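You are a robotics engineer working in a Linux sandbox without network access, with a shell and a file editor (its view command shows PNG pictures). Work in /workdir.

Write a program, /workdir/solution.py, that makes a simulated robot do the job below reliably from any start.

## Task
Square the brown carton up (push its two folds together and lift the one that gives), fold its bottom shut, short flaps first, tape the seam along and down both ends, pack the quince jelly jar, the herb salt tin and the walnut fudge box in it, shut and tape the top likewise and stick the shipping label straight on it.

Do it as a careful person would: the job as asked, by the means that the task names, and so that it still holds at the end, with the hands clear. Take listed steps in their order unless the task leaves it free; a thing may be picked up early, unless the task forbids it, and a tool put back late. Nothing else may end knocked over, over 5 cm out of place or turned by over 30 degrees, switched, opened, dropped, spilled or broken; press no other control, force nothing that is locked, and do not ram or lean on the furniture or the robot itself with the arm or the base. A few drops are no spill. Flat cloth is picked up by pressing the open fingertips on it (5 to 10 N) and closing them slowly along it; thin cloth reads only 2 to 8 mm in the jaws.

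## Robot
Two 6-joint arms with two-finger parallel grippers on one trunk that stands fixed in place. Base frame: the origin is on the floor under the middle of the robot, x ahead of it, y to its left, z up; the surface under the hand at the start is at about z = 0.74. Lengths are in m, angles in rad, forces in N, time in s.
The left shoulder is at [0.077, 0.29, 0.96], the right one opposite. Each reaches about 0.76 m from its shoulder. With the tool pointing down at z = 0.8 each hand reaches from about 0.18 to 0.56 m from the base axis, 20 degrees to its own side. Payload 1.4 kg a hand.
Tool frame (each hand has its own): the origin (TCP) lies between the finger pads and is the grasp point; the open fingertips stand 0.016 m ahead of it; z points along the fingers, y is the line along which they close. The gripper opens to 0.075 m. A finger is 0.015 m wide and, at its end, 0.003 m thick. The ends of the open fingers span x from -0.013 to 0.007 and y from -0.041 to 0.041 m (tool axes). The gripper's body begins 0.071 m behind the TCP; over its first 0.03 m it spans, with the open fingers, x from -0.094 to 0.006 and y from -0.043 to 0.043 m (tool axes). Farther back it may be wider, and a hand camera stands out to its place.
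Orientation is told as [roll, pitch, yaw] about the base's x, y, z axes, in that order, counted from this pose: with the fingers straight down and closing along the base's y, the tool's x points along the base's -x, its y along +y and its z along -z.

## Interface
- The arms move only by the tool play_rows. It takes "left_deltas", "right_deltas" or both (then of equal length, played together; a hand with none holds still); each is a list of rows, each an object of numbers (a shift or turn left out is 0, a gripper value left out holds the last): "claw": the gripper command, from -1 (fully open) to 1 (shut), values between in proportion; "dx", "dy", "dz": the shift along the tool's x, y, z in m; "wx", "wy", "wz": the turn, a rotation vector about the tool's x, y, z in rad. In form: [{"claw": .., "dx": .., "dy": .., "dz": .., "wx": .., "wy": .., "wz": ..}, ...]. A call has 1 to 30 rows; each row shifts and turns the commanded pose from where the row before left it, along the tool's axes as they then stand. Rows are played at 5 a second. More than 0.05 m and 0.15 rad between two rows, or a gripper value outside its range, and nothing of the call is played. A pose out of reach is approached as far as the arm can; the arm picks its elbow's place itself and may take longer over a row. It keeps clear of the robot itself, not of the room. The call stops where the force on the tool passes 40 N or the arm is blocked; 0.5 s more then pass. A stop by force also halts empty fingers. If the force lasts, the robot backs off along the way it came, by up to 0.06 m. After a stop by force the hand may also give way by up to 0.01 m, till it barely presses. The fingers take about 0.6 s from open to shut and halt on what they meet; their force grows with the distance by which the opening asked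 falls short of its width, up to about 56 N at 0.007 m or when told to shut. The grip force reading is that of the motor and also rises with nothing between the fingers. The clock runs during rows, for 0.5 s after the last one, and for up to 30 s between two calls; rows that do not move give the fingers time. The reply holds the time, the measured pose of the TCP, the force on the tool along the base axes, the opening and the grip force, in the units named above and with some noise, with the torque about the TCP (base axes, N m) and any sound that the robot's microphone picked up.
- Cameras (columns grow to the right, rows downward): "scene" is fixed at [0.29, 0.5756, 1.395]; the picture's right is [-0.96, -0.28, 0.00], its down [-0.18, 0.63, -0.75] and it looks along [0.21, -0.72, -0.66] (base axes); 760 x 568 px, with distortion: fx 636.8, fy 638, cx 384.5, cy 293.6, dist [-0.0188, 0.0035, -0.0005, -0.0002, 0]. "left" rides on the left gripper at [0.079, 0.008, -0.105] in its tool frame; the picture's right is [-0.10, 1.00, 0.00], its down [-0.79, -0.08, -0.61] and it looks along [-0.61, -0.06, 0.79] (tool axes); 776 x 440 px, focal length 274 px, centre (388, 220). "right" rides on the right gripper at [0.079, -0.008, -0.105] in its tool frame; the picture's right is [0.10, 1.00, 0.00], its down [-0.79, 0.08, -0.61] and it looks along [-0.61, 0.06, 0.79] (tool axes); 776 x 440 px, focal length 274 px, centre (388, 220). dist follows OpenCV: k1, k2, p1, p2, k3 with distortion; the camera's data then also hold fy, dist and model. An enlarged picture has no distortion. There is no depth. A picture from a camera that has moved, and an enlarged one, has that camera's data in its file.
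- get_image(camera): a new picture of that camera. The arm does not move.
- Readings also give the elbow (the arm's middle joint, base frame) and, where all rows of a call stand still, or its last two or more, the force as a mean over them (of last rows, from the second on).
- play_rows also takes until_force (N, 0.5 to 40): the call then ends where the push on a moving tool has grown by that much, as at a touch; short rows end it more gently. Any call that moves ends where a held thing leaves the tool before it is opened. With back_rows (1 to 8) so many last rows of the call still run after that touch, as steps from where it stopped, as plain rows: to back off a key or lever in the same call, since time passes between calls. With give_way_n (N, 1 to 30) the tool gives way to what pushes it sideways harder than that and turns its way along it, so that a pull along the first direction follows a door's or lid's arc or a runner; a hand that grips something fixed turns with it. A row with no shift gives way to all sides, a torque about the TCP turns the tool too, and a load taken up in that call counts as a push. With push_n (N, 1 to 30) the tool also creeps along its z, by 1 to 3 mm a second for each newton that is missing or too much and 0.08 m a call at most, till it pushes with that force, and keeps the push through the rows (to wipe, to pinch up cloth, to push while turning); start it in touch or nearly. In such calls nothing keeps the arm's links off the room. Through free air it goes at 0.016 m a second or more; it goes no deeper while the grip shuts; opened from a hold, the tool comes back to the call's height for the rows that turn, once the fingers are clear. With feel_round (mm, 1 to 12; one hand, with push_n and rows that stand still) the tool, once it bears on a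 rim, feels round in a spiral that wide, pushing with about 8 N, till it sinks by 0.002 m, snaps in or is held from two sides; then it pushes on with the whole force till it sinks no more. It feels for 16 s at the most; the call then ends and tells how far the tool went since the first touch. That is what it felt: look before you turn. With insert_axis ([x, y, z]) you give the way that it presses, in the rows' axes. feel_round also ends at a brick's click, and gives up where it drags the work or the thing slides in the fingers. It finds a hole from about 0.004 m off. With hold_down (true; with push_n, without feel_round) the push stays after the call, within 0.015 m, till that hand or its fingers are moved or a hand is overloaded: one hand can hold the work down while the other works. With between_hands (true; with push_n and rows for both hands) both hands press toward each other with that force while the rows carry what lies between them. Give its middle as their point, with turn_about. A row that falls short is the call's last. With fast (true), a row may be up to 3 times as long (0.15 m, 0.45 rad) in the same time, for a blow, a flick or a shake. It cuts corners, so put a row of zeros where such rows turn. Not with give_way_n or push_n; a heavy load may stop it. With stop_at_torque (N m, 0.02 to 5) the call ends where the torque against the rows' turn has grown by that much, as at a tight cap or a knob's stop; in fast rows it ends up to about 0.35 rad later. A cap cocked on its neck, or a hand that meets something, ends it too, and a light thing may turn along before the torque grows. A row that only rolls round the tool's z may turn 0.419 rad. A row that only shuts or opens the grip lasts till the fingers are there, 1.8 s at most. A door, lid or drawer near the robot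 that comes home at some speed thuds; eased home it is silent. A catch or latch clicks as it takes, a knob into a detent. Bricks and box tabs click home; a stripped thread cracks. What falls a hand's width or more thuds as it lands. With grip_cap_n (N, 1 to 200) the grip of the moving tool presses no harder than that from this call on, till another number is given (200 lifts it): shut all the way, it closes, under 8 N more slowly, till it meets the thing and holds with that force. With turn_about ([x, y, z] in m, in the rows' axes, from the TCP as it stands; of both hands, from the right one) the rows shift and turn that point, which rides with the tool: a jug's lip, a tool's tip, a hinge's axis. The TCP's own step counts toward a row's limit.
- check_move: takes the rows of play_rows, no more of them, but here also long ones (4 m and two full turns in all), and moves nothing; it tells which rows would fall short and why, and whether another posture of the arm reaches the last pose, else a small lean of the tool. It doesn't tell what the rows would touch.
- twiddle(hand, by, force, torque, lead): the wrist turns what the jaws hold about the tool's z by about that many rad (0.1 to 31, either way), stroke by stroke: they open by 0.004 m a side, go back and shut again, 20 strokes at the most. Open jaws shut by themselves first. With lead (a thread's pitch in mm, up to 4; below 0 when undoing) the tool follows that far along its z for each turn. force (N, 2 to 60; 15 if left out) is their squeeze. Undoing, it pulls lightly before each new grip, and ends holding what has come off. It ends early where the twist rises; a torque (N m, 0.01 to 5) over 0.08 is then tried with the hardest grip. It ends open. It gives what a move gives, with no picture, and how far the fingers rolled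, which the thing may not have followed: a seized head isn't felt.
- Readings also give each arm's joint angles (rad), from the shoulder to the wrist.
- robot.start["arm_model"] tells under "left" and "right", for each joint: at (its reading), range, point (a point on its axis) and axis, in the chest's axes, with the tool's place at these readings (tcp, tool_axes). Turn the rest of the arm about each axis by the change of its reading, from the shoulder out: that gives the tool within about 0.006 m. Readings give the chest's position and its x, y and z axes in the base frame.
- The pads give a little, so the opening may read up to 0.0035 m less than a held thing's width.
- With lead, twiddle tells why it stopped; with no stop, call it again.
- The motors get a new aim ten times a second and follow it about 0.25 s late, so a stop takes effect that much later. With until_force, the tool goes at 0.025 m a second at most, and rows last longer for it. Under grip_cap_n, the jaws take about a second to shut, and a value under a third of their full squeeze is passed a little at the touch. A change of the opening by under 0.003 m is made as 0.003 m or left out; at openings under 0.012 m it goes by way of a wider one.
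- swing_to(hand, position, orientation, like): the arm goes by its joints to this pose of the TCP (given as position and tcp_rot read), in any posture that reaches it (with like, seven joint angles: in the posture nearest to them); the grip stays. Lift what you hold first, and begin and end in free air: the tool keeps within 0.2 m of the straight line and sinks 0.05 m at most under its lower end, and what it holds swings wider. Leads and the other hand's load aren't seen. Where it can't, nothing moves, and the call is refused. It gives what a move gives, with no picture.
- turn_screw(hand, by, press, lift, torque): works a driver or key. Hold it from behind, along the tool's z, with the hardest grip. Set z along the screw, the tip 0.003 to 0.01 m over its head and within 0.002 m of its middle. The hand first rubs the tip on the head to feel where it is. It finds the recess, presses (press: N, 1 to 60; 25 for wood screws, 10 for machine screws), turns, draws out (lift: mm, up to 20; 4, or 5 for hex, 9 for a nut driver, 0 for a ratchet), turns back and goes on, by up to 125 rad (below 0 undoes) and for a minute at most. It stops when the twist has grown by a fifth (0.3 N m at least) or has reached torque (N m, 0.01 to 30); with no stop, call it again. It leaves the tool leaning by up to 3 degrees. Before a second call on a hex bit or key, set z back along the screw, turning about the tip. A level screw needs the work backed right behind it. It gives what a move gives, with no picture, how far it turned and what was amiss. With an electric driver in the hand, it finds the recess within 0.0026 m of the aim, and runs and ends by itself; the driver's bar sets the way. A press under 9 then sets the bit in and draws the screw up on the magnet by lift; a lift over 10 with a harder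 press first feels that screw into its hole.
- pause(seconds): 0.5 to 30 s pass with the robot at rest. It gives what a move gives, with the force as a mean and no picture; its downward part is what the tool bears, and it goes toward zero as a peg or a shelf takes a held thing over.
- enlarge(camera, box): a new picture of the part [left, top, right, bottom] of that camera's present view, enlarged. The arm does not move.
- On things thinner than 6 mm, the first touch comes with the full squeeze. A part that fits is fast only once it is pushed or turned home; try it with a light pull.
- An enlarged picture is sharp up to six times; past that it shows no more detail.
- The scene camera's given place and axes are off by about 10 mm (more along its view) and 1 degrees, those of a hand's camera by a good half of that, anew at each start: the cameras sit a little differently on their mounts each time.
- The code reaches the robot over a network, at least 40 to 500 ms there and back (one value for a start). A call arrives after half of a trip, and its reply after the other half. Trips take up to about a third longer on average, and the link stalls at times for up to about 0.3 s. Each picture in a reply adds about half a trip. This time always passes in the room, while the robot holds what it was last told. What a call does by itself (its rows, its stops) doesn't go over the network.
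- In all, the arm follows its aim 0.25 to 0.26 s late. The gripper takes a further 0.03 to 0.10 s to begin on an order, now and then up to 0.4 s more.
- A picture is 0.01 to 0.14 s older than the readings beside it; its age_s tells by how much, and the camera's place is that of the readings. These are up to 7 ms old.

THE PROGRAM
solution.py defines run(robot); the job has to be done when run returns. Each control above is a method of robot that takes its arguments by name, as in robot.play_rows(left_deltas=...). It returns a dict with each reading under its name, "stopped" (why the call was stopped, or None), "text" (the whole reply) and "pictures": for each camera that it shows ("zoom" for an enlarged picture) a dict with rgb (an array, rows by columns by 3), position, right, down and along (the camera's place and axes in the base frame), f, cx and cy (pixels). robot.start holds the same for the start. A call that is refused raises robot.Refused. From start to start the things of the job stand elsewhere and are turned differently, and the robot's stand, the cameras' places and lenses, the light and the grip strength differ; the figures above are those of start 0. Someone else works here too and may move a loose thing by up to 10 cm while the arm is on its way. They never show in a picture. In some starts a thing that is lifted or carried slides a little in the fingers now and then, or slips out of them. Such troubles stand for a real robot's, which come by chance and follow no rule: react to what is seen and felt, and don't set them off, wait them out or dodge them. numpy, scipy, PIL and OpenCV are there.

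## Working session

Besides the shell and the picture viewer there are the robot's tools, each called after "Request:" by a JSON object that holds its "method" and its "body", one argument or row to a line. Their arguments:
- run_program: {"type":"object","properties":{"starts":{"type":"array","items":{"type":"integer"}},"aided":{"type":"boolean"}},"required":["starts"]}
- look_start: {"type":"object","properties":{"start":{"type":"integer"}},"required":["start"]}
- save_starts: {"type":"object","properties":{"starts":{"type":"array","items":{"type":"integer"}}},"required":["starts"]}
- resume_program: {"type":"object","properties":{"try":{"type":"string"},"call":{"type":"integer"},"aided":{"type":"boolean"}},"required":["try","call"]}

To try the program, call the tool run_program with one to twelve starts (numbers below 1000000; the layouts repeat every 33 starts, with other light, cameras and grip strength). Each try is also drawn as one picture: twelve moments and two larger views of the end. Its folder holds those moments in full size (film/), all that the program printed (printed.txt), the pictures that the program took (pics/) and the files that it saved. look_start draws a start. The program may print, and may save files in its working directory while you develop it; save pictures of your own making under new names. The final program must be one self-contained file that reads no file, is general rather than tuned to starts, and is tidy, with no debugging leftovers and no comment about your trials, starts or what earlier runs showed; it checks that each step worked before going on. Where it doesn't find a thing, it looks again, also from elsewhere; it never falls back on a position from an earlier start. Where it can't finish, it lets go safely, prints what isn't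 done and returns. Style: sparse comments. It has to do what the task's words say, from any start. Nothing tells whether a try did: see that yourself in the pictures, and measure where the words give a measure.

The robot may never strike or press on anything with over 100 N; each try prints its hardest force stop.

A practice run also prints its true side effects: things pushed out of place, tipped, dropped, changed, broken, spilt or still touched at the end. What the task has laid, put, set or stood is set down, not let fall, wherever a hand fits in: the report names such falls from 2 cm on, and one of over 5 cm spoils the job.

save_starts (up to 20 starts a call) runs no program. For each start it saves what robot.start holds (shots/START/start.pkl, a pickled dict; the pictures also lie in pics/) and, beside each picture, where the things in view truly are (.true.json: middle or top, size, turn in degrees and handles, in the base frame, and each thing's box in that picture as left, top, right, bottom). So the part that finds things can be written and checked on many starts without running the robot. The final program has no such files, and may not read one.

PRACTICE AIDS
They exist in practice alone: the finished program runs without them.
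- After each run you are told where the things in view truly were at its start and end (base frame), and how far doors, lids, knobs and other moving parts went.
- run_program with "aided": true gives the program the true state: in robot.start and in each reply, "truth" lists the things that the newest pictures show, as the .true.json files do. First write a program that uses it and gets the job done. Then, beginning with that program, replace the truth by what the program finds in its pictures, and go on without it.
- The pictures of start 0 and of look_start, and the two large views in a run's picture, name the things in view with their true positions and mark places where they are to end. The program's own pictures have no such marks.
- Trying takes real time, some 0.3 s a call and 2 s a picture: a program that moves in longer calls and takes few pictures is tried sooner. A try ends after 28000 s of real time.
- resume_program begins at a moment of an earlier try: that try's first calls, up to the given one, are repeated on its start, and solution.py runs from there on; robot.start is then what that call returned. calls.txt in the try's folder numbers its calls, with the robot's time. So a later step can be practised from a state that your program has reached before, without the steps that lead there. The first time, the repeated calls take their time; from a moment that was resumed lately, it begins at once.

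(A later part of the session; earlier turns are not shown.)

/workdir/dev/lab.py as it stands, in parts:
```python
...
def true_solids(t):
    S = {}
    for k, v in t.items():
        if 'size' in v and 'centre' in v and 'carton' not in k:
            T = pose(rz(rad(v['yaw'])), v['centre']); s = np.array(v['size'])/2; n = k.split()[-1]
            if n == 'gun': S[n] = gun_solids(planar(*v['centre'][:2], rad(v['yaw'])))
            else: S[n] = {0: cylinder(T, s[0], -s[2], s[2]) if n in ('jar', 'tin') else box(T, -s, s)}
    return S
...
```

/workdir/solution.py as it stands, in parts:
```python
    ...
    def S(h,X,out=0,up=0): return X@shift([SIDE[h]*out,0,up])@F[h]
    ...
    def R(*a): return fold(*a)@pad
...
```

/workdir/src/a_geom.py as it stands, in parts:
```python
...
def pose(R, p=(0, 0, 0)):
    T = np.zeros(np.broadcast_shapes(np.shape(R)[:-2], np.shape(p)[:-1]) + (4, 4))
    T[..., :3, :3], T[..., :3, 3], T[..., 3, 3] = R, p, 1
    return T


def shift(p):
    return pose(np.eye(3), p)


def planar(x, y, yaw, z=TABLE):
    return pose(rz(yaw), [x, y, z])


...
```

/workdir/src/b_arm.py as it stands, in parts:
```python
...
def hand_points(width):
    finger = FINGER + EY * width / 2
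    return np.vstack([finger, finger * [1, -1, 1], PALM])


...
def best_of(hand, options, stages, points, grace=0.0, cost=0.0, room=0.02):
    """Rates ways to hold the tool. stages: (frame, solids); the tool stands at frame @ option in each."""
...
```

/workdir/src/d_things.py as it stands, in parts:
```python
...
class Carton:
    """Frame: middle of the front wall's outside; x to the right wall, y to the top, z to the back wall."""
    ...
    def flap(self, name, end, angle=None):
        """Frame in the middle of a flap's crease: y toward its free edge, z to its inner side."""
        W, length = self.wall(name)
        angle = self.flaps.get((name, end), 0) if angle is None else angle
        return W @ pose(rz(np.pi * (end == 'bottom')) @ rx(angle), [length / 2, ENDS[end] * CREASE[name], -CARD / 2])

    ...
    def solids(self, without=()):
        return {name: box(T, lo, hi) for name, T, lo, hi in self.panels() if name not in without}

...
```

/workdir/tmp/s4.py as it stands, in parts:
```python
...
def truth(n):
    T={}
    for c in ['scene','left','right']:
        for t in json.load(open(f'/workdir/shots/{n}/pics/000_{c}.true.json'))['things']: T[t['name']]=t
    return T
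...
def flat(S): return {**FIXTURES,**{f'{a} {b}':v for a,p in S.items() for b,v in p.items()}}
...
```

```bash
cd /workdir; cat src/c_rig.py src/d_things.py dev/lab.py dev/dry.py tmp/dry.sh
```

```text
# ---------------------------------------------------------------- moving

STIFFNESS = np.array([80, 80, 80, 10, 10, 10.0])
FRICTION = np.array([.005, .019, .016, .012, .011, .009])


def timed(poses, step, turn):
    """Poses along a path, one a row, with a gentle start and end."""
    ends = np.r_[0, np.cumsum([max(d / step, a / turn, 1e-6) for d, a in map(gap, poses, poses[1:])])]
    for n in range(1, 999):
        k = np.arange(n)
        speed = np.minimum(1, np.minimum((k + 1) / 2, (n - k) ** 1.5 / 8))
        if speed.sum() >= ends[-1] or (n >= 3 and ends[-1] < 0.3):
            break
    places = np.interp(np.cumsum(speed) / speed.sum() * ends[-1], ends, np.arange(len(ends)))
    pieces = np.minimum(places.astype(int), len(poses) - 2)
    return [between(poses[i], poses[i + 1], t - i) for i, t in zip(pieces, places)]


class Arm:
    """One arm: turns wanted true poses and pushes into rows, allowing for offsets, friction and give."""

    def __init__(self, hand, reading):
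        self.hand = hand
        self.offsets = np.zeros(6)
        self.mount = np.eye(4)
        self.point = TIP
        self.load = np.zeros((0, 3))
        self.note(reading)
        self.jaws = self.width
        self.sync()

    def note(self, reading):
        roll, pitch, yaw = reading[self.hand + '_tcp_rot']
        self.read = pose(rz(yaw) @ ry(pitch) @ rx(roll) @ DOWN, reading[self.hand + '_position'])
        self.width = reading[self.hand + '_width']
        self.felt = np.array(reading[self.hand + '_force'], float)

    def sync(self):
        self.command, self.aim = self.read, self.now()
        self.lag, self.trim, self.push = np.zeros(6), np.zeros(6), np.zeros(3)

    def joints(self):
        return ik(self.hand, self.read)[0] + self.offsets

    def now(self):
        return fk(self.hand, self.joints())

    def points(self):
        return np.vstack([hand_points(self.jaws), self.load])

    def row(self, T):
        q = ik(self.hand, T)[0]
        step = q - ik(self.hand, self.aim)[0]
        self.aim = T
        self.lag = np.clip(self.lag + step / 0.002, -1, 1)
        self.trim = self.trim * np.exp(-np.abs(step) / 0.05)
        give = levers(self.hand, q, self.point) @ self.push / STIFFNESS
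        D = inv(self.command) @ fk(self.hand, q - self.offsets + self.lag * FRICTION + self.trim + give)
        v = np.r_[D[:3, 3], logr(D[:3, :3])]
        v /= max(1, np.linalg.norm(v[:3]) / 0.0499, np.linalg.norm(v[3:]) / 0.1499)
        self.command = nudge(self.command, v)
        return dict(zip(('dx', 'dy', 'dz', 'wx', 'wy', 'wz'), map(float, v)))


class Rig:
    """Both arms, and the solids that they have to keep clear of."""

    def __init__(self, robot):
        self.robot = robot
        self.arms = {hand: Arm(hand, robot.start) for hand in HANDS}
        self.things = {}

    def __getitem__(self, hand):
        return self.arms[hand]

    def call(self, name, **arguments):
        reply = getattr(self.robot, name)(**arguments)
        if 'left_position' in reply:
            for arm in self.arms.values():
                arm.note(reply)
        return reply

    def solids(self, hand=None, without=(), **more):
        """All known solids; with a hand, those of the other arm too."""
        solids = dict(FIXTURES)
        for thing, parts in {**self.things, **more}.items():
            if thing not in without:
                solids.update({f'{thing} {name}': part for name, part in parts.items()})
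        if hand:
            other = self[other_of(hand)]
            solids.update(arm_solids(other.hand, other.aim, other.jaws))
            if len(other.load):
                solids['load'] = box(other.aim, other.load.min(0), other.load.max(0))
        return solids

    def play(self, paths, jaws=None, pushes=None, **options):
        """Follows a pose a row with each hand, while its push goes over to the one given."""
        count = max(map(len, paths.values()))
        before = {hand: self[hand].push for hand in paths}
        for hand, path in paths.items():
            need(ik(hand, np.array(path))[1].min() > -0.02, f'the {hand} hand cannot reach')
            self[hand].jaws = (jaws or {}).get(hand, self[hand].jaws)
        for first in range(0, count, 30):
            rows = {hand + '_deltas': [] for hand in paths}
            for i in range(first, min(count, first + 30)):
                for hand, path in paths.items():
                    arm = self[hand]
                    if hand in (pushes or {}):
                        arm.push = before[hand] + (pushes[hand] - before[hand]) * (i + 1) / count
                    row = arm.row(path[min(i, len(path) - 1)])
                    if hand in (jaws or {}):
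                        row['claw'] = float(np.clip(1 - 2 * jaws[hand] / OPEN, -1, 1))
                    rows[hand + '_deltas'].append(row)
            reply = self.call('play_rows', **rows, **options)
            cut = reply['stopped'] or next((key for key in reply if 'out of reach' in key), None)
            if cut:
                for hand in paths:
                    self[hand].sync()
                return cut
        return None

    def move(self, step=0.035, turn=0.11, jaws=None, pushes=None, **goals):
        """Straight moves through the given pose or poses of each hand."""
        paths = {hand: timed([self[hand].aim, *np.reshape(goal, (-1, 4, 4))], step, turn)
                 for hand, goal in goals.items()}
        return self.play(paths, jaws, pushes)

    def press(self, rows=4, **pushes):
        return self.play({hand: [self[hand].aim] * rows for hand in pushes}, pushes=pushes)

    def grip(self, hand, width, **options):
        return self.play({hand: [self[hand].aim]}, {hand: width}, **options)

    def path_to(self, hand, goal, jaws, solids):
        arm = self[hand]
        q, margin = ik(hand, goal)
        need(margin > 0, f'the {hand} hand cannot reach')
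        points = np.vstack([arm.points(), hand_points(jaws)[:2 * len(FINGER)]])
        corners = route(hand, ik(hand, arm.aim)[0], q, points, solids)
        need(corners, f'no free way for the {hand} hand')
        steps = [a + (b - a) * t for a, b in zip(corners, corners[1:]) for t in np.arange(12) / 12]
        return timed(list(fk(hand, np.array(steps + [q]))), 0.042, 0.13)

    def travel(self, jaws=None, without=(), **goals):
        """Takes the hands to their goals round all that is known, together where that is safe."""
        jaws = jaws or {}
        if len(goals) == 2:
            paths = {hand: self.path_to(hand, goal, jaws.get(hand, self[hand].jaws), self.solids(None, without))
                     for hand, goal in goals.items()}
            if self.apart(paths):
                return self.play(paths, jaws, {hand: np.zeros(3) for hand in goals})
        for hand, goal in goals.items():
            path = self.path_to(hand, goal, jaws.get(hand, self[hand].jaws), self.solids(hand, without))
            cut = self.play({hand: path}, {hand: jaws[hand]} if hand in jaws else None, {hand: np.zeros(3)})
            if cut:
                return cut
        return None

    def apart(self, paths):
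        for i in range(max(map(len, paths.values()))):
            left, right = (paths[hand][min(i, len(paths[hand]) - 1)] for hand in HANDS)
            solids = arm_solids('left', left, OPEN)
            if clearance('right', ik('right', right)[0][None], self['right'].points(), solids)[0] < 0.025:
                return False
        return True

    def settle(self, *hands, tries=2, within=0.002):
        """Takes out what friction has left of the way to the aim."""
        for _ in range(tries):
            off = [h for h in hands if (np.array(gap(self[h].now(), self[h].aim)) > [within, 0.015]).any()]
            for arm in map(self.arms.get, off):
                miss = ik(arm.hand, arm.aim)[0] - arm.joints()
                large = np.abs(miss) > 0.002
                arm.trim = np.where(large, np.where(np.sign(miss) * arm.lag > 0.9, arm.trim + miss, 0), arm.trim)
                arm.lag = np.where(large, np.sign(miss), arm.lag)
            if off:
                self.play({hand: [self[hand].aim] * 2 for hand in off})


def other_of(hand):
    return 'left' if hand == 'right' else 'right'
# ---------------------------------------------------------------- the things

LONG, SHORT, CARD, FLAP = 0.21, 0.145, 0.0035, 0.0735
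CREASE = {'front': 0.053, 'right': 0.049, 'back': 0.053, 'left': 0.049}
ENDS = {'bottom': -1, 'top': 1}
LID = 0.053 + CARD / 2


class Carton:
    """Frame: middle of the front wall's outside; x to the right wall, y to the top, z to the back wall."""

    def __init__(self, frame, angle, flaps=None):
        self.frame, self.angle, self.flaps = frame, angle, dict(flaps or {})

    def but(self, frame=None, angle=None, flaps=None):
        return Carton(self.frame if frame is None else frame, self.angle if angle is None else angle,
                      {**self.flaps, **(flaps or {})})

    def wall(self, name):
        """Frame on the inside of a wall, at the fold where it begins (x along it, z inward), and its length."""
        turn, x, up, length = {'front': (0, -1, 0, LONG), 'right': (self.angle, 1, 0, SHORT),
                               'back': (np.pi, 1, 1, LONG), 'left': (np.pi + self.angle, -1, 1, SHORT)}[name]
        fold = np.array([x * LONG / 2, 0, CARD]) + up * SHORT * ry(-self.angle)[:, 0]
        return self.frame @ pose(ry(-turn), fold), length

    def flap(self, name, end, angle=None):
        """Frame in the middle of a flap's crease: y toward its free edge, z to its inner side."""
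        W, length = self.wall(name)
        angle = self.flaps.get((name, end), 0) if angle is None else angle
        return W @ pose(rz(np.pi * (end == 'bottom')) @ rx(angle), [length / 2, ENDS[end] * CREASE[name], -CARD / 2])

    def panels(self):
        """Name, frame and two opposite corners of each piece of card."""
        for name, half in CREASE.items():
            W, length = self.wall(name)
            yield name, W, [0, -half, -CARD], [length, half, 0]
            for end in ENDS:
                yield (name, end), self.flap(name, end), [CARD - length / 2, 0, -CARD / 2], \
                    [length / 2 - CARD, FLAP, CARD / 2]

    def solids(self, without=()):
        return {name: box(T, lo, hi) for name, T, lo, hi in self.panels() if name not in without}

    def middle(self):
        return apply(self.frame, EZ * CARD + SHORT / 2 * ry(-self.angle)[:, 0])


ROLLER = np.array([.1415, -.0505, .029])
GUN = np.vstack([rings([.037, .0075], .0545, (0, .029, .058), 16), rings(ROLLER, .012, (0, .029, .056), 8),
                 shell([-.1535, -.028, .014], [-.03, -.006, .044], .025)])


def gun_solids(G):
    return {'roll': cylinder(G @ shift([.037, .0075, 0]), .0545, 0, .058),
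            'roller': cylinder(G @ shift(ROLLER * [1, 1, 0]), .012, 0, .056),
            'blade': box(G, [.09, -.045, 0], [.135, -.022, .056]),
            'handle': box(G, [-.1535, -.028, .014], [-.03, -.006, .044])}
"""Development harness: loads src/*.py, adds truth-based looking, marks and prints."""
import os, sys, glob, pickle, time
for _f in sorted(glob.glob('/workdir/src/[a-z]_*.py')): exec(compile(open(_f).read(), _f, 'exec'))
np.set_printoptions(precision=3, suppress=True, linewidth=220)
DRY = bool(os.environ.get('DRY')); deg = np.degrees
def mm(v): return np.round(np.asarray(v)*1000).astype(int)
def true_carton(things):
    """Carton from one picture's truth."""
    t = {x['name'].replace('brown carton ', ''): x for x in things}
    w = [v['now'] if 'back' not in k else 180-v['now'] for k, v in t.items() if k.endswith('wall')]
    if not w: return None
    c = Carton(np.eye(4), rad(w[0])); P = []; Q = []; A = []; B = []
    for k, v in t.items():
        s = k.split()
        if k == 'brown carton': P.append(EZ*CARD/2); Q.append(v['centre'])
        elif s[-1] == 'wall':
            W, L = c.wall(s[0]); P.append(apply(W, [L/2, 0, -CARD/2])); Q.append(v['centre']); A.append(-EY); B.append(v['axis'])
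        elif s[-1] == 'flap':
            F = c.flap(s[0], s[1], 0); P.append(F[:3, 3]); Q.append(v['pivot']); A.append(F[:3, 0]); B.append(v['axis']); c.flaps[s[0], s[1]] = rad(v['now'])
    P, Q = np.array(P), np.array(Q); R = Rotation.align_vectors(np.r_[Q-Q.mean(0), np.array(B)*.07], np.r_[P-P.mean(0), np.array(A)*.07])[0].as_matrix()
    c.frame = pose(R, Q.mean(0)-R@P.mean(0)); return c
def true_solids(t):
    S = {}
    for k, v in t.items():
        if 'size' in v and 'centre' in v and 'carton' not in k:
            T = pose(rz(rad(v['yaw'])), v['centre']); s = np.array(v['size'])/2; n = k.split()[-1]
            if n == 'gun': S[n] = gun_solids(planar(*v['centre'][:2], rad(v['yaw'])))
            else: S[n] = {0: cylinder(T, s[0], -s[2], s[2]) if n in ('jar', 'tin') else box(T, -s, s)}
    return S
def describe(c):
    R = c.frame[:3, :3]
    return (f"mid={mm(c.middle())} x={R[:,0].round(2)} y={R[:,1].round(2)} wall={deg(c.angle):.1f} " +
            ' '.join(f'{k[0][0]}{k[1][0]}={deg(a):.0f}' for k, a in sorted(c.flaps.items(), key=lambda a: a[0][::-1]) if abs(a) > .03))
_Base = globals().get('Job', Rig)
class Lab(_Base):
    def __init__(s, robot):
        s.n = 0; s.truth = {}; s.newest = []; s.log = []; s.shots = []
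        s.take(robot.start); _Base.__init__(s, robot)
    def take(s, r):
        if r.get('truth'):
            s.newest = r['truth']
            for t in r['truth']: s.truth[t['name']] = t
    def call(s, name, **k):
        r = _Base.call(s, name, **k); s.n += 1; s.take(r)
        if 'left_position' in r:
            s.t = r['time']
            extra = [l for l in r['text'].split('\n') if l.strip() and not l.startswith(('time', 'left_', 'right_', 'chest', 'left joints', 'right joints'))]
            if extra: print('  TEXT', s.n, ' / '.join(extra)[:300])
        return r
    def play(s, paths, jaws=None, pushes=None, **o):
        if DRY:
            out = {}
            for h, p in paths.items():
                q = ik(h, np.array(p))[0]; P = np.vstack([hand_points((jaws or {}).get(h, s[h].jaws)), s[h].load])
                for k, v in s.solids(None if len(paths) == 2 else h).items():
                    d = clearance(h, q, P, {k: v}).min()
                    if d < .004: out[h[0]+':'+k.replace("carton ", "").replace("'", "")] = int(d*1000)
            if len(paths) == 2 and not s.apart(paths): out['arms'] = 0
            if out: print('  CLOSE', s.n+1, out)
        return _Base.play(s, paths, jaws, pushes, **o)
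    def cheat_cal(s, path='/workdir/dev/cal3.pkl'):
        x = pickle.load(open(path, 'rb'))
        for h, k in (('left', 0), ('right', 12)):
            s[h].offsets = x[k:k+6]; s[h].mount = pose(rotv(x[k+9:k+12]), x[k+6:k+9]); s[h].sync()
    def believe(s, c): s.carton = c; s.things['carton'] = c.solids()
    def peek(s, tag='', expect=None, cam='scene', hands=HANDS, frame=None):
        if expect is not None: s.believe(expect)
        if not DRY:
            s.call('get_image', camera=cam); c = true_carton(s.newest)
            if c is not None: s.believe(s.carton.but(c.frame, c.angle, c.flaps))
        F = s.carton.frame if frame is None else frame
        print(f'[{s.n} {getattr(s,"t",0):.0f}s] {tag}', describe(s.carton), *[f"{h[0]}:{mm(apply(inv(F)@s[h].now(),s[h].point))} e={mm(F[:3,:3].T@(apply(s[h].now(),s[h].point)-apply(s[h].aim,s[h].point)))}" for h in hands])
        return s.carton
    def check(s, ok, what):
        if not DRY: need(ok, what)
    def mark(s, name, **keep):
        s.keep = {**getattr(s, 'keep', {}), **keep}
        pickle.dump({k: v for k, v in s.__dict__.items() if k not in ('robot', 'log', 'shots')}, open(f'mark_{name}.pkl', 'wb')); print('MARK', name, 'call', s.n)
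def start(robot, go, mark=None):
    if mark:
        g = Lab.__new__(Lab); g.__dict__.update(pickle.load(open(mark, 'rb'))); g.robot = robot; g.log = []; g.shots = []
        if DRY: robot.T = {h: g[h].command for h in HANDS}; robot.w = {h: g[h].width for h in HANDS}
    else: g = Lab(robot)
    try: go(g)
    except Failed as e:
        print('FAILED', e)
        if DRY: raise
def at(T, p): return T@shift(p)
def off(R, z):
    """Angle of each rotation's z axis from a direction."""
    return np.arccos(np.clip(R[..., 2]@unit(z), -1, 1))
def told(tag, H, m, F=np.eye(4)): print(f'  {tag}: merit {m:.2f} z={(F@H)[:3,2].round(2)} x={(F@H)[:3,0].round(2)}'); return H
"""dry run: python3 dev/dry.py START  (kinematic dummy, blank pictures)"""
import sys,os,json,pickle,runpy; sys.path.insert(0,'/workdir/dev')
from kin import *
class Dummy:
    class Refused(Exception): pass
    def __init__(s,n):
        s.start=pickle.load(open(f'/workdir/shots/{n}/start.pkl','rb')); T={}
        for c in ['scene','left','right']:
            for t in json.load(open(f'/workdir/shots/{n}/pics/000_{c}.true.json'))['things']: T[t['name']]=t
        s.start['truth']=list(T.values())
        s.T={h:pose(rpy(s.start[h+'_tcp_rot']),s.start[h+'_position']) for h in SIDE}; s.t=0; s.w={h:.075 for h in SIDE}
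        s.X={}
        for h in SIDE:
            p=s.start['pictures'][h]; s.X[h]=inv(s.T[h])@pose(np.c_[p['right'],p['down'],p['along']],p['position'])
    def reply(s):
        r=dict(stopped=None,text='',time=round(s.t,1),pictures={})
        for h in SIDE:
            r[h+'_position']=list(s.T[h][:3,3]); r[h+'_tcp_rot']=list(Rotation.from_matrix(s.T[h][:3,:3]@DOWN).as_euler('xyz'))
            r[h+'_force']=[0,0,0]; r[h+'_moment']=[0,0,0]; r[h+'_width']=s.w[h]; r[h+'_grip_force']=0
        return r
    def play_rows(s,left_deltas=None,right_deltas=None,**k):
        for h,rows in (('left',left_deltas),('right',right_deltas)):
            for r in rows or []:
                v=np.array([r.get(k,0) for k in ('dx','dy','dz','wx','wy','wz')]); s.T[h]=s.T[h]@pose(rotv(v[3:]),v[:3])
                if 'claw' in r: s.w[h]=round((1-r['claw'])*.0375,4)
        s.t+=.7+.2*len(left_deltas or right_deltas); return s.reply()
    def swing_to(s,hand,position,orientation): s.T[hand]=pose(rpy(orientation),position); s.t+=2; return s.reply()
    def check_move(s,**k): return dict(text='',stopped=None)
    def pause(s,seconds): s.t+=seconds; return s.reply()
    def get_image(s,camera):
        p=dict(s.start['pictures'][camera])
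        if camera in SIDE:
            C=s.T[camera]@s.X[camera]; p.update(position=C[:3,3],right=C[:3,0],down=C[:3,1],along=C[:3,2])
        return dict(stopped=None,pictures={camera:p})
    def enlarge(s,camera,box): return dict(stopped=None,pictures={'zoom':s.get_image(camera)['pictures'][camera]})
if __name__=='__main__':
    os.makedirs('/tmp/dry',exist_ok=True); os.chdir('/tmp/dry'); os.environ['DRY']='1'
    d=Dummy(int(sys.argv[1])); runpy.run_path('/workdir/solution.py')['run'](d); print('dry ok',d.t)
#!/bin/bash
cd /workdir; timeout 550 python3 dev/dry.py ${1:-3} 2>&1 | cut -c1-${3:-250} | tail -${2:-60}
```

Request:
{"method": "resume_program", "body": {
  "try": "036_start3",
  "call": 63,
  "aided": true
}}

```text
start 3: the program ran to its end; ended at 120 s after 17 calls; force stops 0; side effects: none; picture: runs/037_start3/film.png
truly, at the start (base frame, m): brown carton middle [0.445, -0.167, 0.742], turned -90.0 degrees; quince jelly jar middle [0.446, 0.01, 0.777], turned -90.0 degrees; brown carton inside top [0.398, -0.167, 0.816], turned -90.0 degrees; herb salt tin middle [0.446, 0.11, 0.77], turned -90.0 degrees; walnut fudge box middle [0.317, 0.093, 0.758], turned 64.0 degrees; shipping label middle [0.559, 0.05, 0.815], turned -90.0 degrees; brown carton left bottom flap middle [0.359, -0.135, 0.748], turned to 0.0 degrees (shut 90.0, open 0.0); brown carton front bottom flap middle [0.355, -0.167, 0.742], turned to 0.0 degrees (shut 90.0, open 0.0); brown carton left wall middle [0.445, -0.135, 0.748], turned to 2.0 degrees (shut 90.0, open 0.0); brown carton back bottom flap middle [0.355, -0.312, 0.751], turned to 0.0 degrees (shut 90.0, open 0.0); brown carton right bottom flap middle [0.359, -0.345, 0.744], turned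 to -0.0 degrees (shut 90.0, open 0.0); brown carton back wall middle [0.445, -0.312, 0.751], turned to 178.0 degrees (shut 90.0, open 0.0); brown carton left top flap middle [0.532, -0.135, 0.748], turned to 0.0 degrees (shut 90.0, open 0.0); brown carton front top flap middle [0.536, -0.167, 0.742], turned to 0.0 degrees (shut 90.0, open 0.0); brown carton right wall middle [0.445, -0.345, 0.744], turned to 2.0 degrees (shut 90.0, open 0.0); label stand middle [0.589, 0.05, 0.777], turned -90.0 degrees
truly, at the end (base frame, m): brown carton middle [0.447, -0.15, 0.742], turned -93.0 degrees; walnut fudge box middle [0.317, 0.093, 0.758], turned 64.0 degrees; shipping label middle [0.559, 0.05, 0.815], turned -90.0 degrees; brown carton back bottom flap middle [0.355, -0.183, 0.885], turned to 0.0 degrees (shut 90.0, open 0.0); brown carton back wall middle [0.444, -0.188, 0.885], turned to 105.2 degrees (shut 90.0, open 0.0); brown carton right wall middle [0.44, -0.275, 0.813], turned to 74.8 degrees (shut 90.0, open 0.0); brown carton left bottom flap middle [0.365, -0.057, 0.814], turned to 0.0 degrees (shut 90.0, open 0.0); brown carton right bottom flap middle [0.354, -0.27, 0.813], turned to 1.3 degrees (shut 90.0, open 0.0); brown carton left wall middle [0.451, -0.062, 0.814], turned to 74.8 degrees (shut 90.0, open 0.0); brown carton back top flap middle [0.534, -0.192, 0.885], turned to 0.0 degrees (shut 90.0, open 0.0); brown carton right top flap middle [0.526, -0.28, 0.813], turned to -0.0 degrees (shut 90.0, open 0.0); brown carton left top flap middle [0.537, -0.067, 0.814], turned to 0.0 degrees (shut 90.0, open 0.0); brown carton front bottom flap middle [0.357, -0.145, 0.742], turned to 0.0 degrees (shut 90.0, open 0.0); label stand middle [0.589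, 0.05, 0.777], turned -90.0 degrees; red tape gun middle [0.348, -0.669, 0.769], turned 27.0 degrees; carton leaflet middle [0.805, -0.24, 0.873], turned -90.0 degrees
truly, parts that move: brown carton left bottom flap turns from 90 (shut) to 0 (open) degrees: 0 at the start, 0 to 0 on the way, 0 at the end; brown carton front bottom flap turns from 90 (shut) to 0 (open) degrees: 0 at the start, 0 to 0 on the way, 0 at the end; brown carton left wall turns from 90 (shut) to 0 (open) degrees: 2 at the start, 2 to 74.8 on the way, 74.8 at the end; brown carton back bottom flap turns from 90 (shut) to 0 (open) degrees: 0 at the start, 0 to 0 on the way, 0 at the end; brown carton right bottom flap turns from 90 (shut) to 0 (open) degrees: -0 at the start, -0 to 1.4 on the way, 1.3 at the end; brown carton back wall turns from 90 (shut) to 0 (open) degrees: 178 at the start, 45 to 178 on the way, 105.2 at the end; brown carton left top flap turns from 90 (shut) to 0 (open) degrees: 0 at the start, 0 to 0 on the way, 0 at the end; brown carton front top flap turns from 90 (shut) to 0 (open) degrees: 0 at the start, 0 to 0.1 on the way, 0.1 at the end
  hook: merit 1.00 z=[ 0.    0.07 -1.  ] x=[ 1.   -0.07 -0.  ]
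[67 101s] over mid=[ 448 -145  795] x=[ 0.02 -1.   -0.01] y=[1.   0.02 0.  ] wall=135.0  l:[-500  -73  279] e=[-1 -3 -1] r:[31 -6 83] e=[ 9 -8  2]
[69 104s] square mid=[ 450 -195  816] x=[ 0.02 -1.    0.  ] y=[ 1.    0.02 -0.  ] wall=85.4  l:[-491  -75  283] e=[-1 -3 -1] r:[169   2 166] e=[-2 -2 -4]
MARK square call 69
  left: merit 0.88 z=[ 0.82  0.31 -0.48] x=[ 0.09 -0.9  -0.43]
  right: merit 0.88 z=[-0.88  0.39 -0.28] x=[-0.07 -0.69 -0.72]
[74 113s] squeezed mid=[ 450 -194  816] x=[ 0.02 -1.    0.  ] y=[1.   0.02 0.  ] wall=85.3  l:[-100  -43   79] e=[ 1 -3  3] r:[114 -41  76] e=[-2 -2  1]
[76 115s] up 0.04 mid=[ 449 -189  836] x=[ 0.01 -0.98  0.21] y=[1.   0.01 0.  ] wall=63.3  l:[-91 -40 128] e=[11  0 12] r:[106 -43 116] e=[-8 -3  1]
[78 117s] up 0.08 mid=[ 445 -169  813] x=[-0.05 -1.    0.  ] y=[ 1.   -0.05 -0.  ] wall=74.8  l:[-89 -43 168] e=[14 -3 12] r:[101 -45 162] e=[-14  -5   6]
[80 119s] up 0.12 mid=[ 445 -169  813] x=[-0.05 -1.    0.  ] y=[ 1.   -0.05 -0.  ] wall=74.8  l:[-89 -43 206] e=[14 -3 10] r:[100 -45 202] e=[-14  -5   6]
MARK hang call 80
```

```bash
cd /workdir
ls runs/03[4-7]*/mark*; grep -h MARK runs/03[4-7]*/printed.txt; cat tmp/s4.py | head -30
```

```text
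runs/034_start3/mark_slid.pkl
runs/034_start3/mark_square.pkl
runs/034_start3/mark_staged.pkl
runs/035_start3/mark_half.pkl
runs/036_start3/mark_hang.pkl
runs/036_start3/mark_square.pkl
runs/037_start3/mark_hang.pkl
runs/037_start3/mark_square.pkl
MARK staged call 17
MARK slid call 27
MARK square call 43
MARK half call 43
MARK square call 63
MARK hang call 73
MARK square call 69
MARK hang call 80
import sys; sys.path[:0]=['/workdir/dev','/workdir/tmp']
from lab import *
import json
def truth(n):
    T={}
    for c in ['scene','left','right']:
        for t in json.load(open(f'/workdir/shots/{n}/pics/000_{c}.true.json'))['things']: T[t['name']]=t
    return T
PAD=np.array([.003,-OPEN/2,.011])
def flat(S): return {**FIXTURES,**{f'{a} {b}':v for a,p in S.items() for b,v in p.items()}}
def pin(c,S):
    L=[(l,f,p,s) for l in (25,32,40) for f in range(-20,66,8) for p in (-16,-8,0,8,16) for s in (-1,1)]
    O=np.array([rz(rad(p))@axes([np.tan(rad(f)),np.sin(rad(l)),-np.cos(rad(l))],s*EX) for l,f,p,s in L]); A=np.array(L)
    cost=abs(A[:,0]-32)*.01+abs(A[:,1]-14)*.004+abs(A[:,2])*.008
    P=hand_points(0); P=P[P[:,2]<-.01]
    k,m=best_of('left',pose(O,-O@TIP),[(at(c.frame,[.022,y,z]),flat(S)) for y,z in ((-.122,.004),(-.138,.012))],P,0,cost,.012); return L[k],round(m,2)
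def pad(c,S):
    ts=[2,18,50,80,108]; st=[]
    for t in ts:
        a=rad(np.interp(t,[2,5,18,50,100],[22,23,40,40,22])); W=c.but(angle=rad(t)).wall('right')[0]
        st.append((pose(c.frame[:3,:3]@axes([-np.sin(a),0,-np.cos(a)],-EY),apply(W,[np.interp(t,[15,50],[.1415,.1285]),-.072,-CARD])),flat(S)))
    L=[(f,p,e) for f in range(-60,61,10) for p in (-16,-8,0,8,16) for e in (-8,0,8)]; A=np.array(L)
    O=np.array([rz(rad(p))@rx(rad(e))@ry(rad(f)) for f,p,e in L]); P=hand_points(OPEN); P=P[P[:,2]<-.01]
    k,m=best_of('right',pose(O,-O@PAD),st,P,0,abs(A[:,0])*.005+abs(A[:,1])*.008+abs(A[:,2])*.01,.012); return L[k],round(m,2)
if __name__=='__main__':
  for n in range(33):
    T=truth(n)
    if 'brown carton' not in T: continue
    t=T['brown carton']; c=Carton(planar(*t['centre'][:2],rad(t['yaw'])),rad(2)); S=true_solids(T)
    print(n,t['centre'][:2],t['yaw'],str((pin(c,S),pad(c,S))).replace('np.float64',''))
```

```bash
cd /workdir; cat > tmp/s6.py <<'E'
from s4 import *
def pinches(alphas=range(-78,79,6),us=(-.04,-.02,0,.02,.04),depth=.024,twists=(0,)):
    L=[(a,u,s,t) for a in alphas for u in us for s in (-1,1) for t in twists]; H=[]
    for a,u,s,t in L:
        z=np.array([np.sin(rad(a)),-np.cos(rad(a)),0]); y=s*EZ; R=rx(rad(t))@np.c_[np.cross(y,z),y,z]
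        H.append(pose(R,np.array([u,FLAP-depth,0])-R@TIP))
    return np.array(L),np.array(H)
L,H=pinches(twists=(-20,0,20))
P=hand_points(.024)
def sol(S,c,wo): return flat({**S,'carton':c.solids(without=wo)})
if __name__=='__main__':
  for n in range(33):
    T=truth(n)
    if 'brown carton' not in T: continue
    t=T['brown carton']; c=Carton(planar(*t['centre'][:2],rad(t['yaw'])),rad(45)); S=true_solids(T); S.pop('gun',0); k=('right','bottom')
    out=[]
    for ths in ((45,90),(45,90,135)):
        st=[(c.but(angle=rad(a)).flap(*k),sol(S,c.but(angle=rad(a)),[k])) for a in ths]
        i,m=best_of('right',H,st,P,0,abs(L[:,3])*.01+abs(L[:,0])*.001,.012); out.append((L[i].tolist(),round(float(m),2)))
    k=('left','bottom')
    for ths in ((45,),(90,)):
        st=[(c.but(angle=rad(a)).flap(*k),sol(S,c.but(angle=rad(a)),[k])) for a in ths]
        i,m=best_of('left',H,st,P,0,abs(L[:,3])*.01+abs(L[:,0])*.001,.012); out.append((L[i].tolist(),round(float(m),2)))
    print(n,t['centre'][:2],int(t['yaw']),*out)
E
cd tmp; time python3 s6.py
```

```text
0 [0.514, -0.099] -78 ([24.0, 0.02, 1.0, 0.0], 0.01) ([24.0, 0.02, 1.0, 0.0], 0.01) ([0.0, 0.02, -1.0, -20.0], 1.0) ([-18.0, 0.02, 1.0, 20.0], 1.0)
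1 [0.445, -0.071] -110 ([66.0, 0.04, 1.0, 0.0], 0.0) ([66.0, 0.04, 1.0, 0.0], 0.0) ([-18.0, 0.0, -1.0, -20.0], 0.65) ([-18.0, 0.0, -1.0, 0.0], 0.31)
2 [0.441, -0.183] -95 ([30.0, -0.04, 1.0, 0.0], 0.0) ([30.0, -0.04, 1.0, 0.0], 0.0) ([-24.0, 0.0, -1.0, -20.0], 0.25) ([-60.0, -0.04, 1.0, 20.0], 1.0)
3 [0.445, -0.167] -90 ([30.0, -0.04, 1.0, 0.0], 0.0) ([30.0, -0.04, 1.0, 0.0], 0.0) ([-24.0, -0.02, -1.0, -20.0], 0.26) ([-60.0, -0.04, 1.0, 20.0], 1.0)
4 [0.491, -0.227] -78 ([18.0, 0.0, 1.0, 0.0], 0.18) ([30.0, -0.04, 1.0, 0.0], 0.0) ([-6.0, 0.0, -1.0, -20.0], 0.84) ([-48.0, -0.02, 1.0, 0.0], 1.0)
5 [0.521, -0.193] -63 ([18.0, 0.0, 1.0, 0.0], 0.18) ([30.0, -0.04, 1.0, 0.0], 0.0) ([12.0, 0.04, -1.0, -20.0], 0.44) ([-12.0, 0.0, -1.0, -20.0], 0.69)
7 [0.436, -0.164] -112 ([54.0, -0.04, 1.0, 0.0], 0.0) ([54.0, -0.04, 1.0, 0.0], 0.0) ([-18.0, 0.0, -1.0, -20.0], 0.65) ([-18.0, 0.0, -1.0, -20.0], 0.57)
8 [0.474, 0.005] -108 ([78.0, 0.02, -1.0, 0.0], 0.08) ([36.0, 0.02, 1.0, 0.0], -0.0) ([-18.0, -0.02, -1.0, -20.0], 0.77) ([-18.0, 0.0, -1.0, 0.0], 0.31)
9 [0.469, -0.104] -73 ([24.0, 0.02, 1.0, 0.0], 0.01) ([24.0, -0.04, 1.0, 0.0], 0.0) ([-18.0, -0.04, -1.0, -20.0], 0.87) ([-54.0, 0.0, 1.0, 0.0], 1.0)
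10 [0.39, -0.141] -98 ([48.0, -0.04, 1.0, 0.0], 0.0) ([48.0, -0.04, 1.0, 0.0], 0.0) ([-36.0, -0.04, 1.0, 0.0], -0.08) ([-72.0, -0.04, 1.0, 20.0], 0.93)
11 [0.408, -0.154] -63 ([18.0, 0.0, 1.0, 0.0], 0.12) ([42.0, -0.04, 1.0, 0.0], 0.0) ([6.0, 0.04, -1.0, -20.0], -0.0) ([-54.0, 0.04, -1.0, 0.0], 0.04)
12 [0.474, -0.157] -88 ([24.0, -0.04, 1.0, 0.0], 0.0) ([24.0, -0.04, 1.0, 0.0], 0.0) ([-18.0, -0.04, -1.0, -20.0], 0.87) ([-42.0, 0.0, 1.0, 20.0], 1.0)
13 [0.44, -0.147] -117 ([24.0, 0.0, -1.0, 0.0], -0.02) ([24.0, 0.0, -1.0, 0.0], -0.02) ([-18.0, -0.02, -1.0, -20.0], 0.86) ([-12.0, 0.0, -1.0, 0.0], 0.38)
14 [0.438, -0.075] -79 ([24.0, -0.04, 1.0, 0.0], 0.0) ([24.0, -0.04, 1.0, 0.0], 0.0) ([0.0, -0.02, -1.0, 0.0], -0.03) ([-66.0, -0.04, 1.0, 20.0], 1.0)
15 [0.488, -0.129] -116 ([60.0, 0.04, 1.0, 0.0], 0.0) ([60.0, 0.04, 1.0, 0.0], 0.0) ([-6.0, 0.0, -1.0, -20.0], 1.0) ([-12.0, 0.0, -1.0, 0.0], 0.57)
16 [0.504, -0.198] -99 ([30.0, -0.04, 1.0, 0.0], 0.0) ([30.0, -0.04, 1.0, 0.0], 0.0) ([0.0, 0.02, -1.0, -20.0], 1.0) ([-12.0, 0.0, -1.0, 0.0], 0.69)
17 [0.475, -0.179] -75 ([18.0, 0.0, 1.0, 0.0], 0.15) ([30.0, -0.04, 1.0, 0.0], 0.0) ([-18.0, -0.04, -1.0, -20.0], 0.85) ([-54.0, 0.0, 1.0, 0.0], 1.0)
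18 [0.413, -0.213] -83 ([30.0, -0.04, 1.0, 0.0], 0.0) ([30.0, -0.04, 1.0, 0.0], 0.0) ([0.0, -0.04, -1.0, 0.0], -0.07) ([-72.0, -0.04, 1.0, 0.0], 0.86)
19 [0.467, -0.061] -87 ([30.0, -0.04, 1.0, 0.0], 0.0) ([30.0, -0.04, 1.0, 0.0], 0.0) ([-18.0, -0.02, -1.0, -20.0], 0.8) ([-48.0, -0.02, 1.0, 20.0], 1.0)
20 [0.427, -0.097] -85 ([30.0, -0.04, 1.0, 0.0], 0.0) ([30.0, -0.04, 1.0, 0.0], 0.0) ([-36.0, -0.04, -1.0, 0.0], 0.0) ([-66.0, -0.04, 1.0, 20.0], 1.0)
21 [0.419, -0.021] -63 ([24.0, 0.02, 1.0, 0.0], 0.01) ([24.0, -0.04, 1.0, 0.0], 0.0) ([-60.0, -0.04, 1.0, -20.0], 0.29) ([-78.0, -0.04, 1.0, 20.0], 0.77)
22 [0.478, -0.128] -61 ([18.0, 0.0, 1.0, 0.0], 0.18) ([30.0, -0.04, 1.0, 0.0], 0.0) ([6.0, 0.04, -1.0, -20.0], 0.55) ([-54.0, 0.0, 1.0, 0.0], 1.0)
23 [0.543, -0.111] -108 ([42.0, 0.04, -1.0, 20.0], 0.79) ([36.0, -0.02, 1.0, 0.0], 0.0) ([0.0, 0.02, -1.0, -20.0], 1.0) ([-12.0, 0.0, -1.0, 0.0], 0.69)
24 [0.422, -0.152] -168 ([78.0, -0.04, -1.0, 0.0], 0.0) ([0.0, -0.02, 1.0, 0.0], -1.0) ([0.0, 0.02, -1.0, -20.0], 1.0) ([-12.0, 0.0, -1.0, 0.0], 0.69)
25 [0.446, -0.051] -60 ([18.0, 0.0, 1.0, 0.0], 0.18) ([24.0, -0.04, 1.0, 0.0], 0.0) ([-6.0, 0.04, -1.0, -20.0], 0.25) ([-72.0, -0.04, 1.0, 0.0], 1.0)
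26 [0.454, -0.063] -114 ([66.0, 0.04, 1.0, 0.0], 0.0) ([36.0, -0.04, -1.0, 0.0], -0.04) ([-18.0, -0.02, -1.0, -20.0], 0.72) ([-18.0, 0.0, -1.0, 0.0], 0.31)
27 [0.496, -0.017] -90 ([30.0, -0.04, 1.0, 0.0], 0.0) ([30.0, -0.04, 1.0, 0.0], 0.0) ([-12.0, 0.0, -1.0, -20.0], 1.0) ([-18.0, 0.0, -1.0, -20.0], 0.57)
28 [0.502, -0.115] -70 ([18.0, 0.0, 1.0, 0.0], 0.18) ([24.0, -0.04, 1.0, 0.0], 0.0) ([0.0, 0.02, -1.0, -20.0], 1.0) ([-42.0, 0.02, 1.0, 0.0], 1.0)
29 [0.485, -0.181] -96 ([30.0, -0.04, 1.0, 0.0], 0.0) ([30.0, -0.04, 1.0, 0.0], 0.0) ([-6.0, 0.02, -1.0, -20.0], 1.0) ([-42.0, 0.0, 1.0, 20.0], 0.81)
30 [0.446, -0.157] -74 ([24.0, 0.02, 1.0, 0.0], 0.01) ([30.0, -0.04, 1.0, 0.0], 0.0) ([-12.0, 0.04, -1.0, -20.0], 0.16) ([-72.0, -0.04, 1.0, 0.0], 1.0)
31 [0.505, -0.193] -108 ([36.0, -0.04, 1.0, 0.0], 0.0) ([36.0, -0.04, 1.0, 0.0], 0.0) ([-18.0, 0.0, -1.0, -20.0], 0.54) ([-30.0, 0.02, -1.0, 0.0], 0.22)
32 [0.522, -0.169] -85 ([24.0, 0.02, 1.0, 0.0], 0.01) ([24.0, 0.0, 1.0, 0.0], 0.01) ([0.0, 0.02, -1.0, -20.0], 1.0) ([-24.0, 0.0, 1.0, 20.0], 1.0)
real	0m3.185s
user	0m2.645s
sys	0m0.219s
```

```bash
cd /workdir; cat > tmp/s7.py <<'E'
from s6 import *
L,H=pinches(alphas=range(-48,49,8),us=(-.06,-.03,0,.03,.06),depth=.03)
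k=('back','bottom')
if __name__=='__main__':
  for n in range(33):
    T=truth(n)
    if 'brown carton' not in T: continue
    t=T['brown carton']; c=Carton(planar(*t['centre'][:2],rad(t['yaw'])),rad(45)); S=true_solids(T); S.pop('gun',0)
    out=[]
    for h in HANDS:
      for b in (0,20,40,60):
        c2=c.but(flaps={k:-rad(b)})
        st=[(c2.flap(*k)@shift(EY*d),sol(S,c2,[k])) for d in (0,.04)]
        i,m=best_of(h,H,st,P,0,abs(L[:,1])*2+abs(L[:,0])*.003,.012); out.append(f'{h[0]}{b}:{int(L[i][0])},{int(L[i][1]*100)},{int(L[i][2])}={m:.2f}' if m>.2 else '-')
    print(n,t['centre'][:2],int(t['yaw']),*out)
E
cd tmp; time python3 s7.py
```

```text
0 [0.514, -0.099] -78 l0:32,6,1=1.00 l20:24,0,-1=1.00 l40:32,0,-1=1.00 l60:48,0,-1=1.00 - r20:32,3,1=1.00 r40:0,0,1=1.00 r60:0,0,1=1.00
1 [0.445, -0.071] -110 - l20:24,-3,1=0.52 l40:0,0,-1=1.00 l60:0,0,-1=1.00 - - r40:0,0,1=1.00 r60:0,0,1=1.00
2 [0.441, -0.183] -95 - l20:48,6,1=0.54 l40:32,0,-1=1.00 l60:40,0,-1=1.00 - r20:48,6,1=0.66 r40:16,0,1=1.00 r60:0,0,1=1.00
3 [0.445, -0.167] -90 - l20:48,6,1=0.47 l40:32,0,-1=1.00 l60:40,0,-1=1.00 - r20:40,6,1=0.73 r40:16,0,1=1.00 r60:0,0,1=1.00
4 [0.491, -0.227] -78 - l20:48,-3,-1=0.96 l40:48,-6,-1=1.00 l60:48,-6,-1=0.51 - r20:-8,0,-1=1.00 r40:0,0,-1=1.00 r60:0,0,-1=1.00
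5 [0.521, -0.193] -63 - l20:48,-6,-1=0.38 - - - r20:0,0,-1=1.00 r40:0,0,-1=1.00 r60:0,0,-1=1.00
7 [0.436, -0.164] -112 - l20:24,-3,1=0.42 l40:8,0,-1=1.00 l60:24,0,-1=1.00 - r20:24,-3,1=0.42 r40:0,0,1=1.00 r60:0,0,1=1.00
8 [0.474, 0.005] -108 - l20:16,0,1=0.87 l40:0,0,-1=1.00 l60:0,0,-1=1.00 - r20:8,-6,1=0.80 r40:0,0,1=1.00 r60:0,0,1=1.00
9 [0.469, -0.104] -73 l0:48,6,1=1.00 l20:40,3,-1=1.00 l40:40,0,-1=1.00 l60:48,0,-1=1.00 - r20:-16,3,-1=0.88 r40:0,0,-1=1.00 r60:0,0,1=1.00
10 [0.39, -0.141] -98 - - l40:24,0,-1=1.00 l60:24,0,-1=1.00 - - r40:24,0,1=1.00 r60:0,0,1=1.00
11 [0.408, -0.154] -63 - - l40:48,-3,-1=1.00 l60:48,-3,-1=1.00 - r20:-8,0,-1=1.00 r40:0,0,-1=1.00 r60:0,0,-1=1.00
12 [0.474, -0.157] -88 l0:48,6,1=0.70 l20:48,6,-1=0.51 l40:32,0,-1=1.00 l60:48,0,-1=1.00 - r20:40,6,1=0.85 r40:8,0,1=1.00 r60:0,0,1=1.00
13 [0.44, -0.147] -117 - l20:48,-6,-1=0.99 l40:0,0,-1=1.00 l60:8,0,-1=1.00 - r20:16,-3,1=0.41 r40:0,0,1=1.00 r60:0,0,1=1.00
14 [0.438, -0.075] -79 - l20:48,6,1=0.33 l40:24,0,-1=1.00 l60:32,0,-1=1.00 - r20:40,6,1=0.66 r40:8,0,1=1.00 r60:0,0,1=1.00
15 [0.488, -0.129] -116 - l20:32,0,-1=1.00 l40:0,0,-1=1.00 l60:8,0,-1=1.00 - r20:16,0,1=1.00 r40:0,0,1=1.00 r60:0,0,1=1.00
16 [0.504, -0.198] -99 l0:48,6,1=1.00 l20:32,0,-1=1.00 l40:32,0,-1=1.00 l60:48,-3,-1=1.00 - r20:16,-3,1=1.00 r40:0,0,1=1.00 r60:0,0,1=1.00
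17 [0.475, -0.179] -75 l0:48,6,1=0.75 l20:48,0,-1=1.00 l40:48,-3,-1=1.00 l60:48,-6,-1=1.00 - r20:-16,0,-1=1.00 r40:0,0,-1=1.00 r60:0,0,1=1.00
18 [0.413, -0.213] -83 - - l40:48,0,-1=1.00 l60:48,-3,-1=1.00 - r20:-8,6,-1=0.68 r40:-16,0,-1=1.00 r60:0,0,1=1.00
19 [0.467, -0.061] -87 l0:48,6,1=0.23 l20:48,6,1=0.54 l40:8,0,-1=1.00 l60:24,0,-1=1.00 - r20:32,6,1=0.95 r40:0,0,1=1.00 r60:0,0,1=1.00
20 [0.427, -0.097] -85 - - l40:24,0,-1=1.00 l60:32,0,-1=1.00 - r20:48,6,1=0.65 r40:8,0,1=1.00 r60:0,0,1=1.00
21 [0.419, -0.021] -63 - l20:32,6,-1=0.76 l40:32,0,-1=1.00 l60:32,0,-1=1.00 - r20:48,6,1=1.00 r40:0,0,-1=1.00 r60:0,0,1=1.00
22 [0.478, -0.128] -61 l0:48,6,1=0.70 l20:48,-3,-1=1.00 l40:48,-3,-1=1.00 l60:48,-6,-1=1.00 - r20:0,0,-1=1.00 r40:0,0,-1=1.00 r60:0,0,-1=1.00
23 [0.543, -0.111] -108 l0:48,6,1=0.49 l20:0,0,-1=1.00 l40:0,0,-1=1.00 l60:24,0,-1=1.00 - r20:0,0,1=1.00 r40:0,0,1=1.00 r60:0,0,1=1.00
24 [0.422, -0.152] -168 - l20:0,0,1=1.00 l40:0,0,1=1.00 l60:0,0,1=1.00 - r20:-48,-6,1=0.61 r40:-40,-6,1=1.00 r60:-24,0,1=1.00
25 [0.446, -0.051] -60 l0:48,6,1=0.87 l20:40,0,-1=1.00 l40:40,0,-1=1.00 l60:40,0,-1=1.00 - r20:-16,0,-1=1.00 r40:0,0,1=1.00 r60:0,0,1=1.00
26 [0.454, -0.063] -114 - l20:8,-6,1=0.81 l40:0,0,-1=1.00 l60:0,0,-1=1.00 - r20:8,-6,1=0.56 r40:0,0,1=1.00 r60:0,0,1=1.00
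27 [0.496, -0.017] -90 - l20:-8,0,-1=1.00 l40:0,0,-1=1.00 l60:16,0,-1=1.00 - r20:8,0,1=1.00 r40:0,0,1=1.00 r60:0,0,1=1.00
28 [0.502, -0.115] -70 l0:40,6,1=1.00 l20:40,0,-1=1.00 l40:48,0,-1=1.00 l60:48,-3,-1=1.00 - r20:-16,0,-1=1.00 r40:0,0,1=1.00 r60:0,0,1=1.00
29 [0.485, -0.181] -96 l0:48,6,1=0.38 l20:48,0,-1=1.00 l40:32,0,-1=1.00 l60:48,0,-1=1.00 - r20:16,-3,1=1.00 r40:0,0,1=1.00 r60:0,0,1=1.00
30 [0.446, -0.157] -74 - - l40:48,0,-1=1.00 l60:48,-3,-1=1.00 - r20:-16,3,-1=1.00 r40:0,0,-1=1.00 r60:0,0,1=1.00
31 [0.505, -0.193] -108 l0:48,6,1=1.00 l20:32,0,-1=1.00 l40:16,0,-1=1.00 l60:48,0,-1=1.00 - r20:8,0,1=1.00 r40:0,0,1=1.00 r60:0,0,1=1.00
32 [0.522, -0.169] -85 l0:40,6,1=1.00 l20:32,0,-1=0.99 l40:48,0,-1=1.00 l60:48,-3,-1=1.00 - r20:40,6,1=1.00 r40:0,0,1=1.00 r60:0,0,1=1.00
real	0m2.035s
user	0m2.038s
sys	0m0.086s
```

```bash
cd /workdir; cat dev/gun.py tmp/s2.py; ls tmp dev; ls runs/034_start3/pics | head -20
```

```text
from exp import *
ROLLER=np.array([.1415,-.0505,.029])
def gun_solids(G): return {'roll':cyl(G@tr(.037,.0075),.0545,0,.058),'roller':cyl(G@tr(.1415,-.0505),.012,0,.056),'handle':box(G,[-.1535,-.028,.014],[-.03,-.006,.044]),'plate':box(G,[-.045,-.045,0],[.135,-.01,.003])}
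_a=np.linspace(0,2*np.pi,16,endpoint=False)
GUN=np.vstack([[[.037+.0545*np.cos(t),.0075+.0545*np.sin(t),z] for t in _a for z in (0,.029,.058)],[[.1415+.012*np.cos(t),-.0505+.012*np.sin(t),z] for t in _a[::2] for z in (0,.029,.056)],shell([-.1535,-.028,.014],[-.03,-.006,.044],.025)])
def gun_at(B,s,z,gam,side=0):
    """B: frame on the carton's top, x along the pull; roller axis at (s,z); gam: handle's elevation."""
    c,n=np.cos(deg(gam)),np.sin(deg(gam)); X=np.array([-c,0,-n]); Y=np.array([-n,0,c]); R=np.c_[X,Y,np.cross(X,Y)]
    return B@pose(R,np.array([s,side,z])-R@ROLLER)
def grasp(xg,tau,flip=1): return tool([np.sin(deg(tau)),0,-np.cos(deg(tau))],[-flip,0,0],[xg,-.017,.008],TP)
import sys; sys.path[:0]=['/workdir/dev','/workdir/tmp']
from gun import *
from scipy.spatial.distance import cdist
L=.1085+.012
def path(g0,g1): return [(L,-.065,g1),(-L,-.045,g0),(-L,0,g0),(-.1,.012,g0),(-.05,.012,g0*.75+g1*.25),(0,.012,(g0+g1)/2),(.05,.012,g0*.25+g1*.75),(.1,.012,g1),(L,0,g1),(L,-.065,g1+20)]
out=[]
for yaw in range(90,151,15):
 for x in (.40,.44,.48,.52):
  for y in (-.3,-.25,-.2,-.15,-.1):
   best=(-1,)
   for tau in (0,15,30,45):
      H=grasp(-.06 if tau>20 else -.075,tau,-1); m=9;c=9; R={}
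      for top in (.853,.923):
        B=pose(rz(deg(yaw)),[x,y,top]); R[top]=[]
        for s,z,gm in path(78,30):
            G=gun_at(B,s,z,gm); m=min(m,ik('right',G@H)[1])
            if m<.1: break
            P=np.vstack([body_cloud('right',G@H,.022)[::2],np.c_[pt(G,GUN),GUN[:,0]*0]]); c=min(c,(sdf(SLAB,P[:,:3])-P[:,3]).min()); R[top].append(P)
        if m<.1: break
      if m<.1 or c<.012: continue
      res=[]
      for top in R:
        B=pose(rz(deg(yaw)),[x,y,top]); P=np.vstack(R[top]); b=(-1,)
        for s in (-.04,.03):
          for be in (25,45,65):
            for ti in (20,40,60):
              for ro in (0,):
                z=np.array([-np.cos(deg(be))*np.cos(deg(ti)),np.sin(deg(be))*np.cos(deg(ti)),-np.sin(deg(ti))])
                T=B@tool(z,[0,0,-1],[s,-.052,0],TP)@rot(rz(ro)); ml=ik('left',T)[1]
                if ml<.1: continue
                Q=body_cloud('left',T,0)[::2]; d=(cdist(Q[:,:3],P[:,:3])-Q[:,3:]-P[:,3]).min(); sc=min(ml/20,d)
                if sc>b[0]: b=(round(sc,3),s,be,ti,round(ml,2),round(d*1000))
        res.append(b)
      sc=min(m/20,c,res[0][0],res[1][0])
      if sc>best[0]: best=(round(sc,3),yaw,x,y,tau,round(m,2),round(c*1000),res)
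   if best[0]>.008: print(str(best).replace('np.float64',''))
dev:
__pycache__
cal3.pkl
col.py
dry.py
exp.py
gun.py
kin.py
lab.py
mot.py
vis.py
world.py

tmp:
a.png
b.png
ba.py
carve.py
carve2.py
dry.sh
fit.py
g1.py
k.py
k2.py
k3.py
lay.py
lg.py
mont.py
p1.py
p2.py
s1.py
s2.py
s3.py
s4.py
s5.py
s6.py
s7.py
t1.py
t2.py
t3.py
t4.py
t5.py
000_left.json
000_left.png
000_right.json
000_right.png
000_scene.json
000_scene.png
002_right.json
002_right.png
008_right.json
008_right.png
011_scene.json
011_scene.png
013_right.json
013_right.png
015_right.json
015_right.png
020_right.json
020_right.png
024_scene.json
024_scene.png
```

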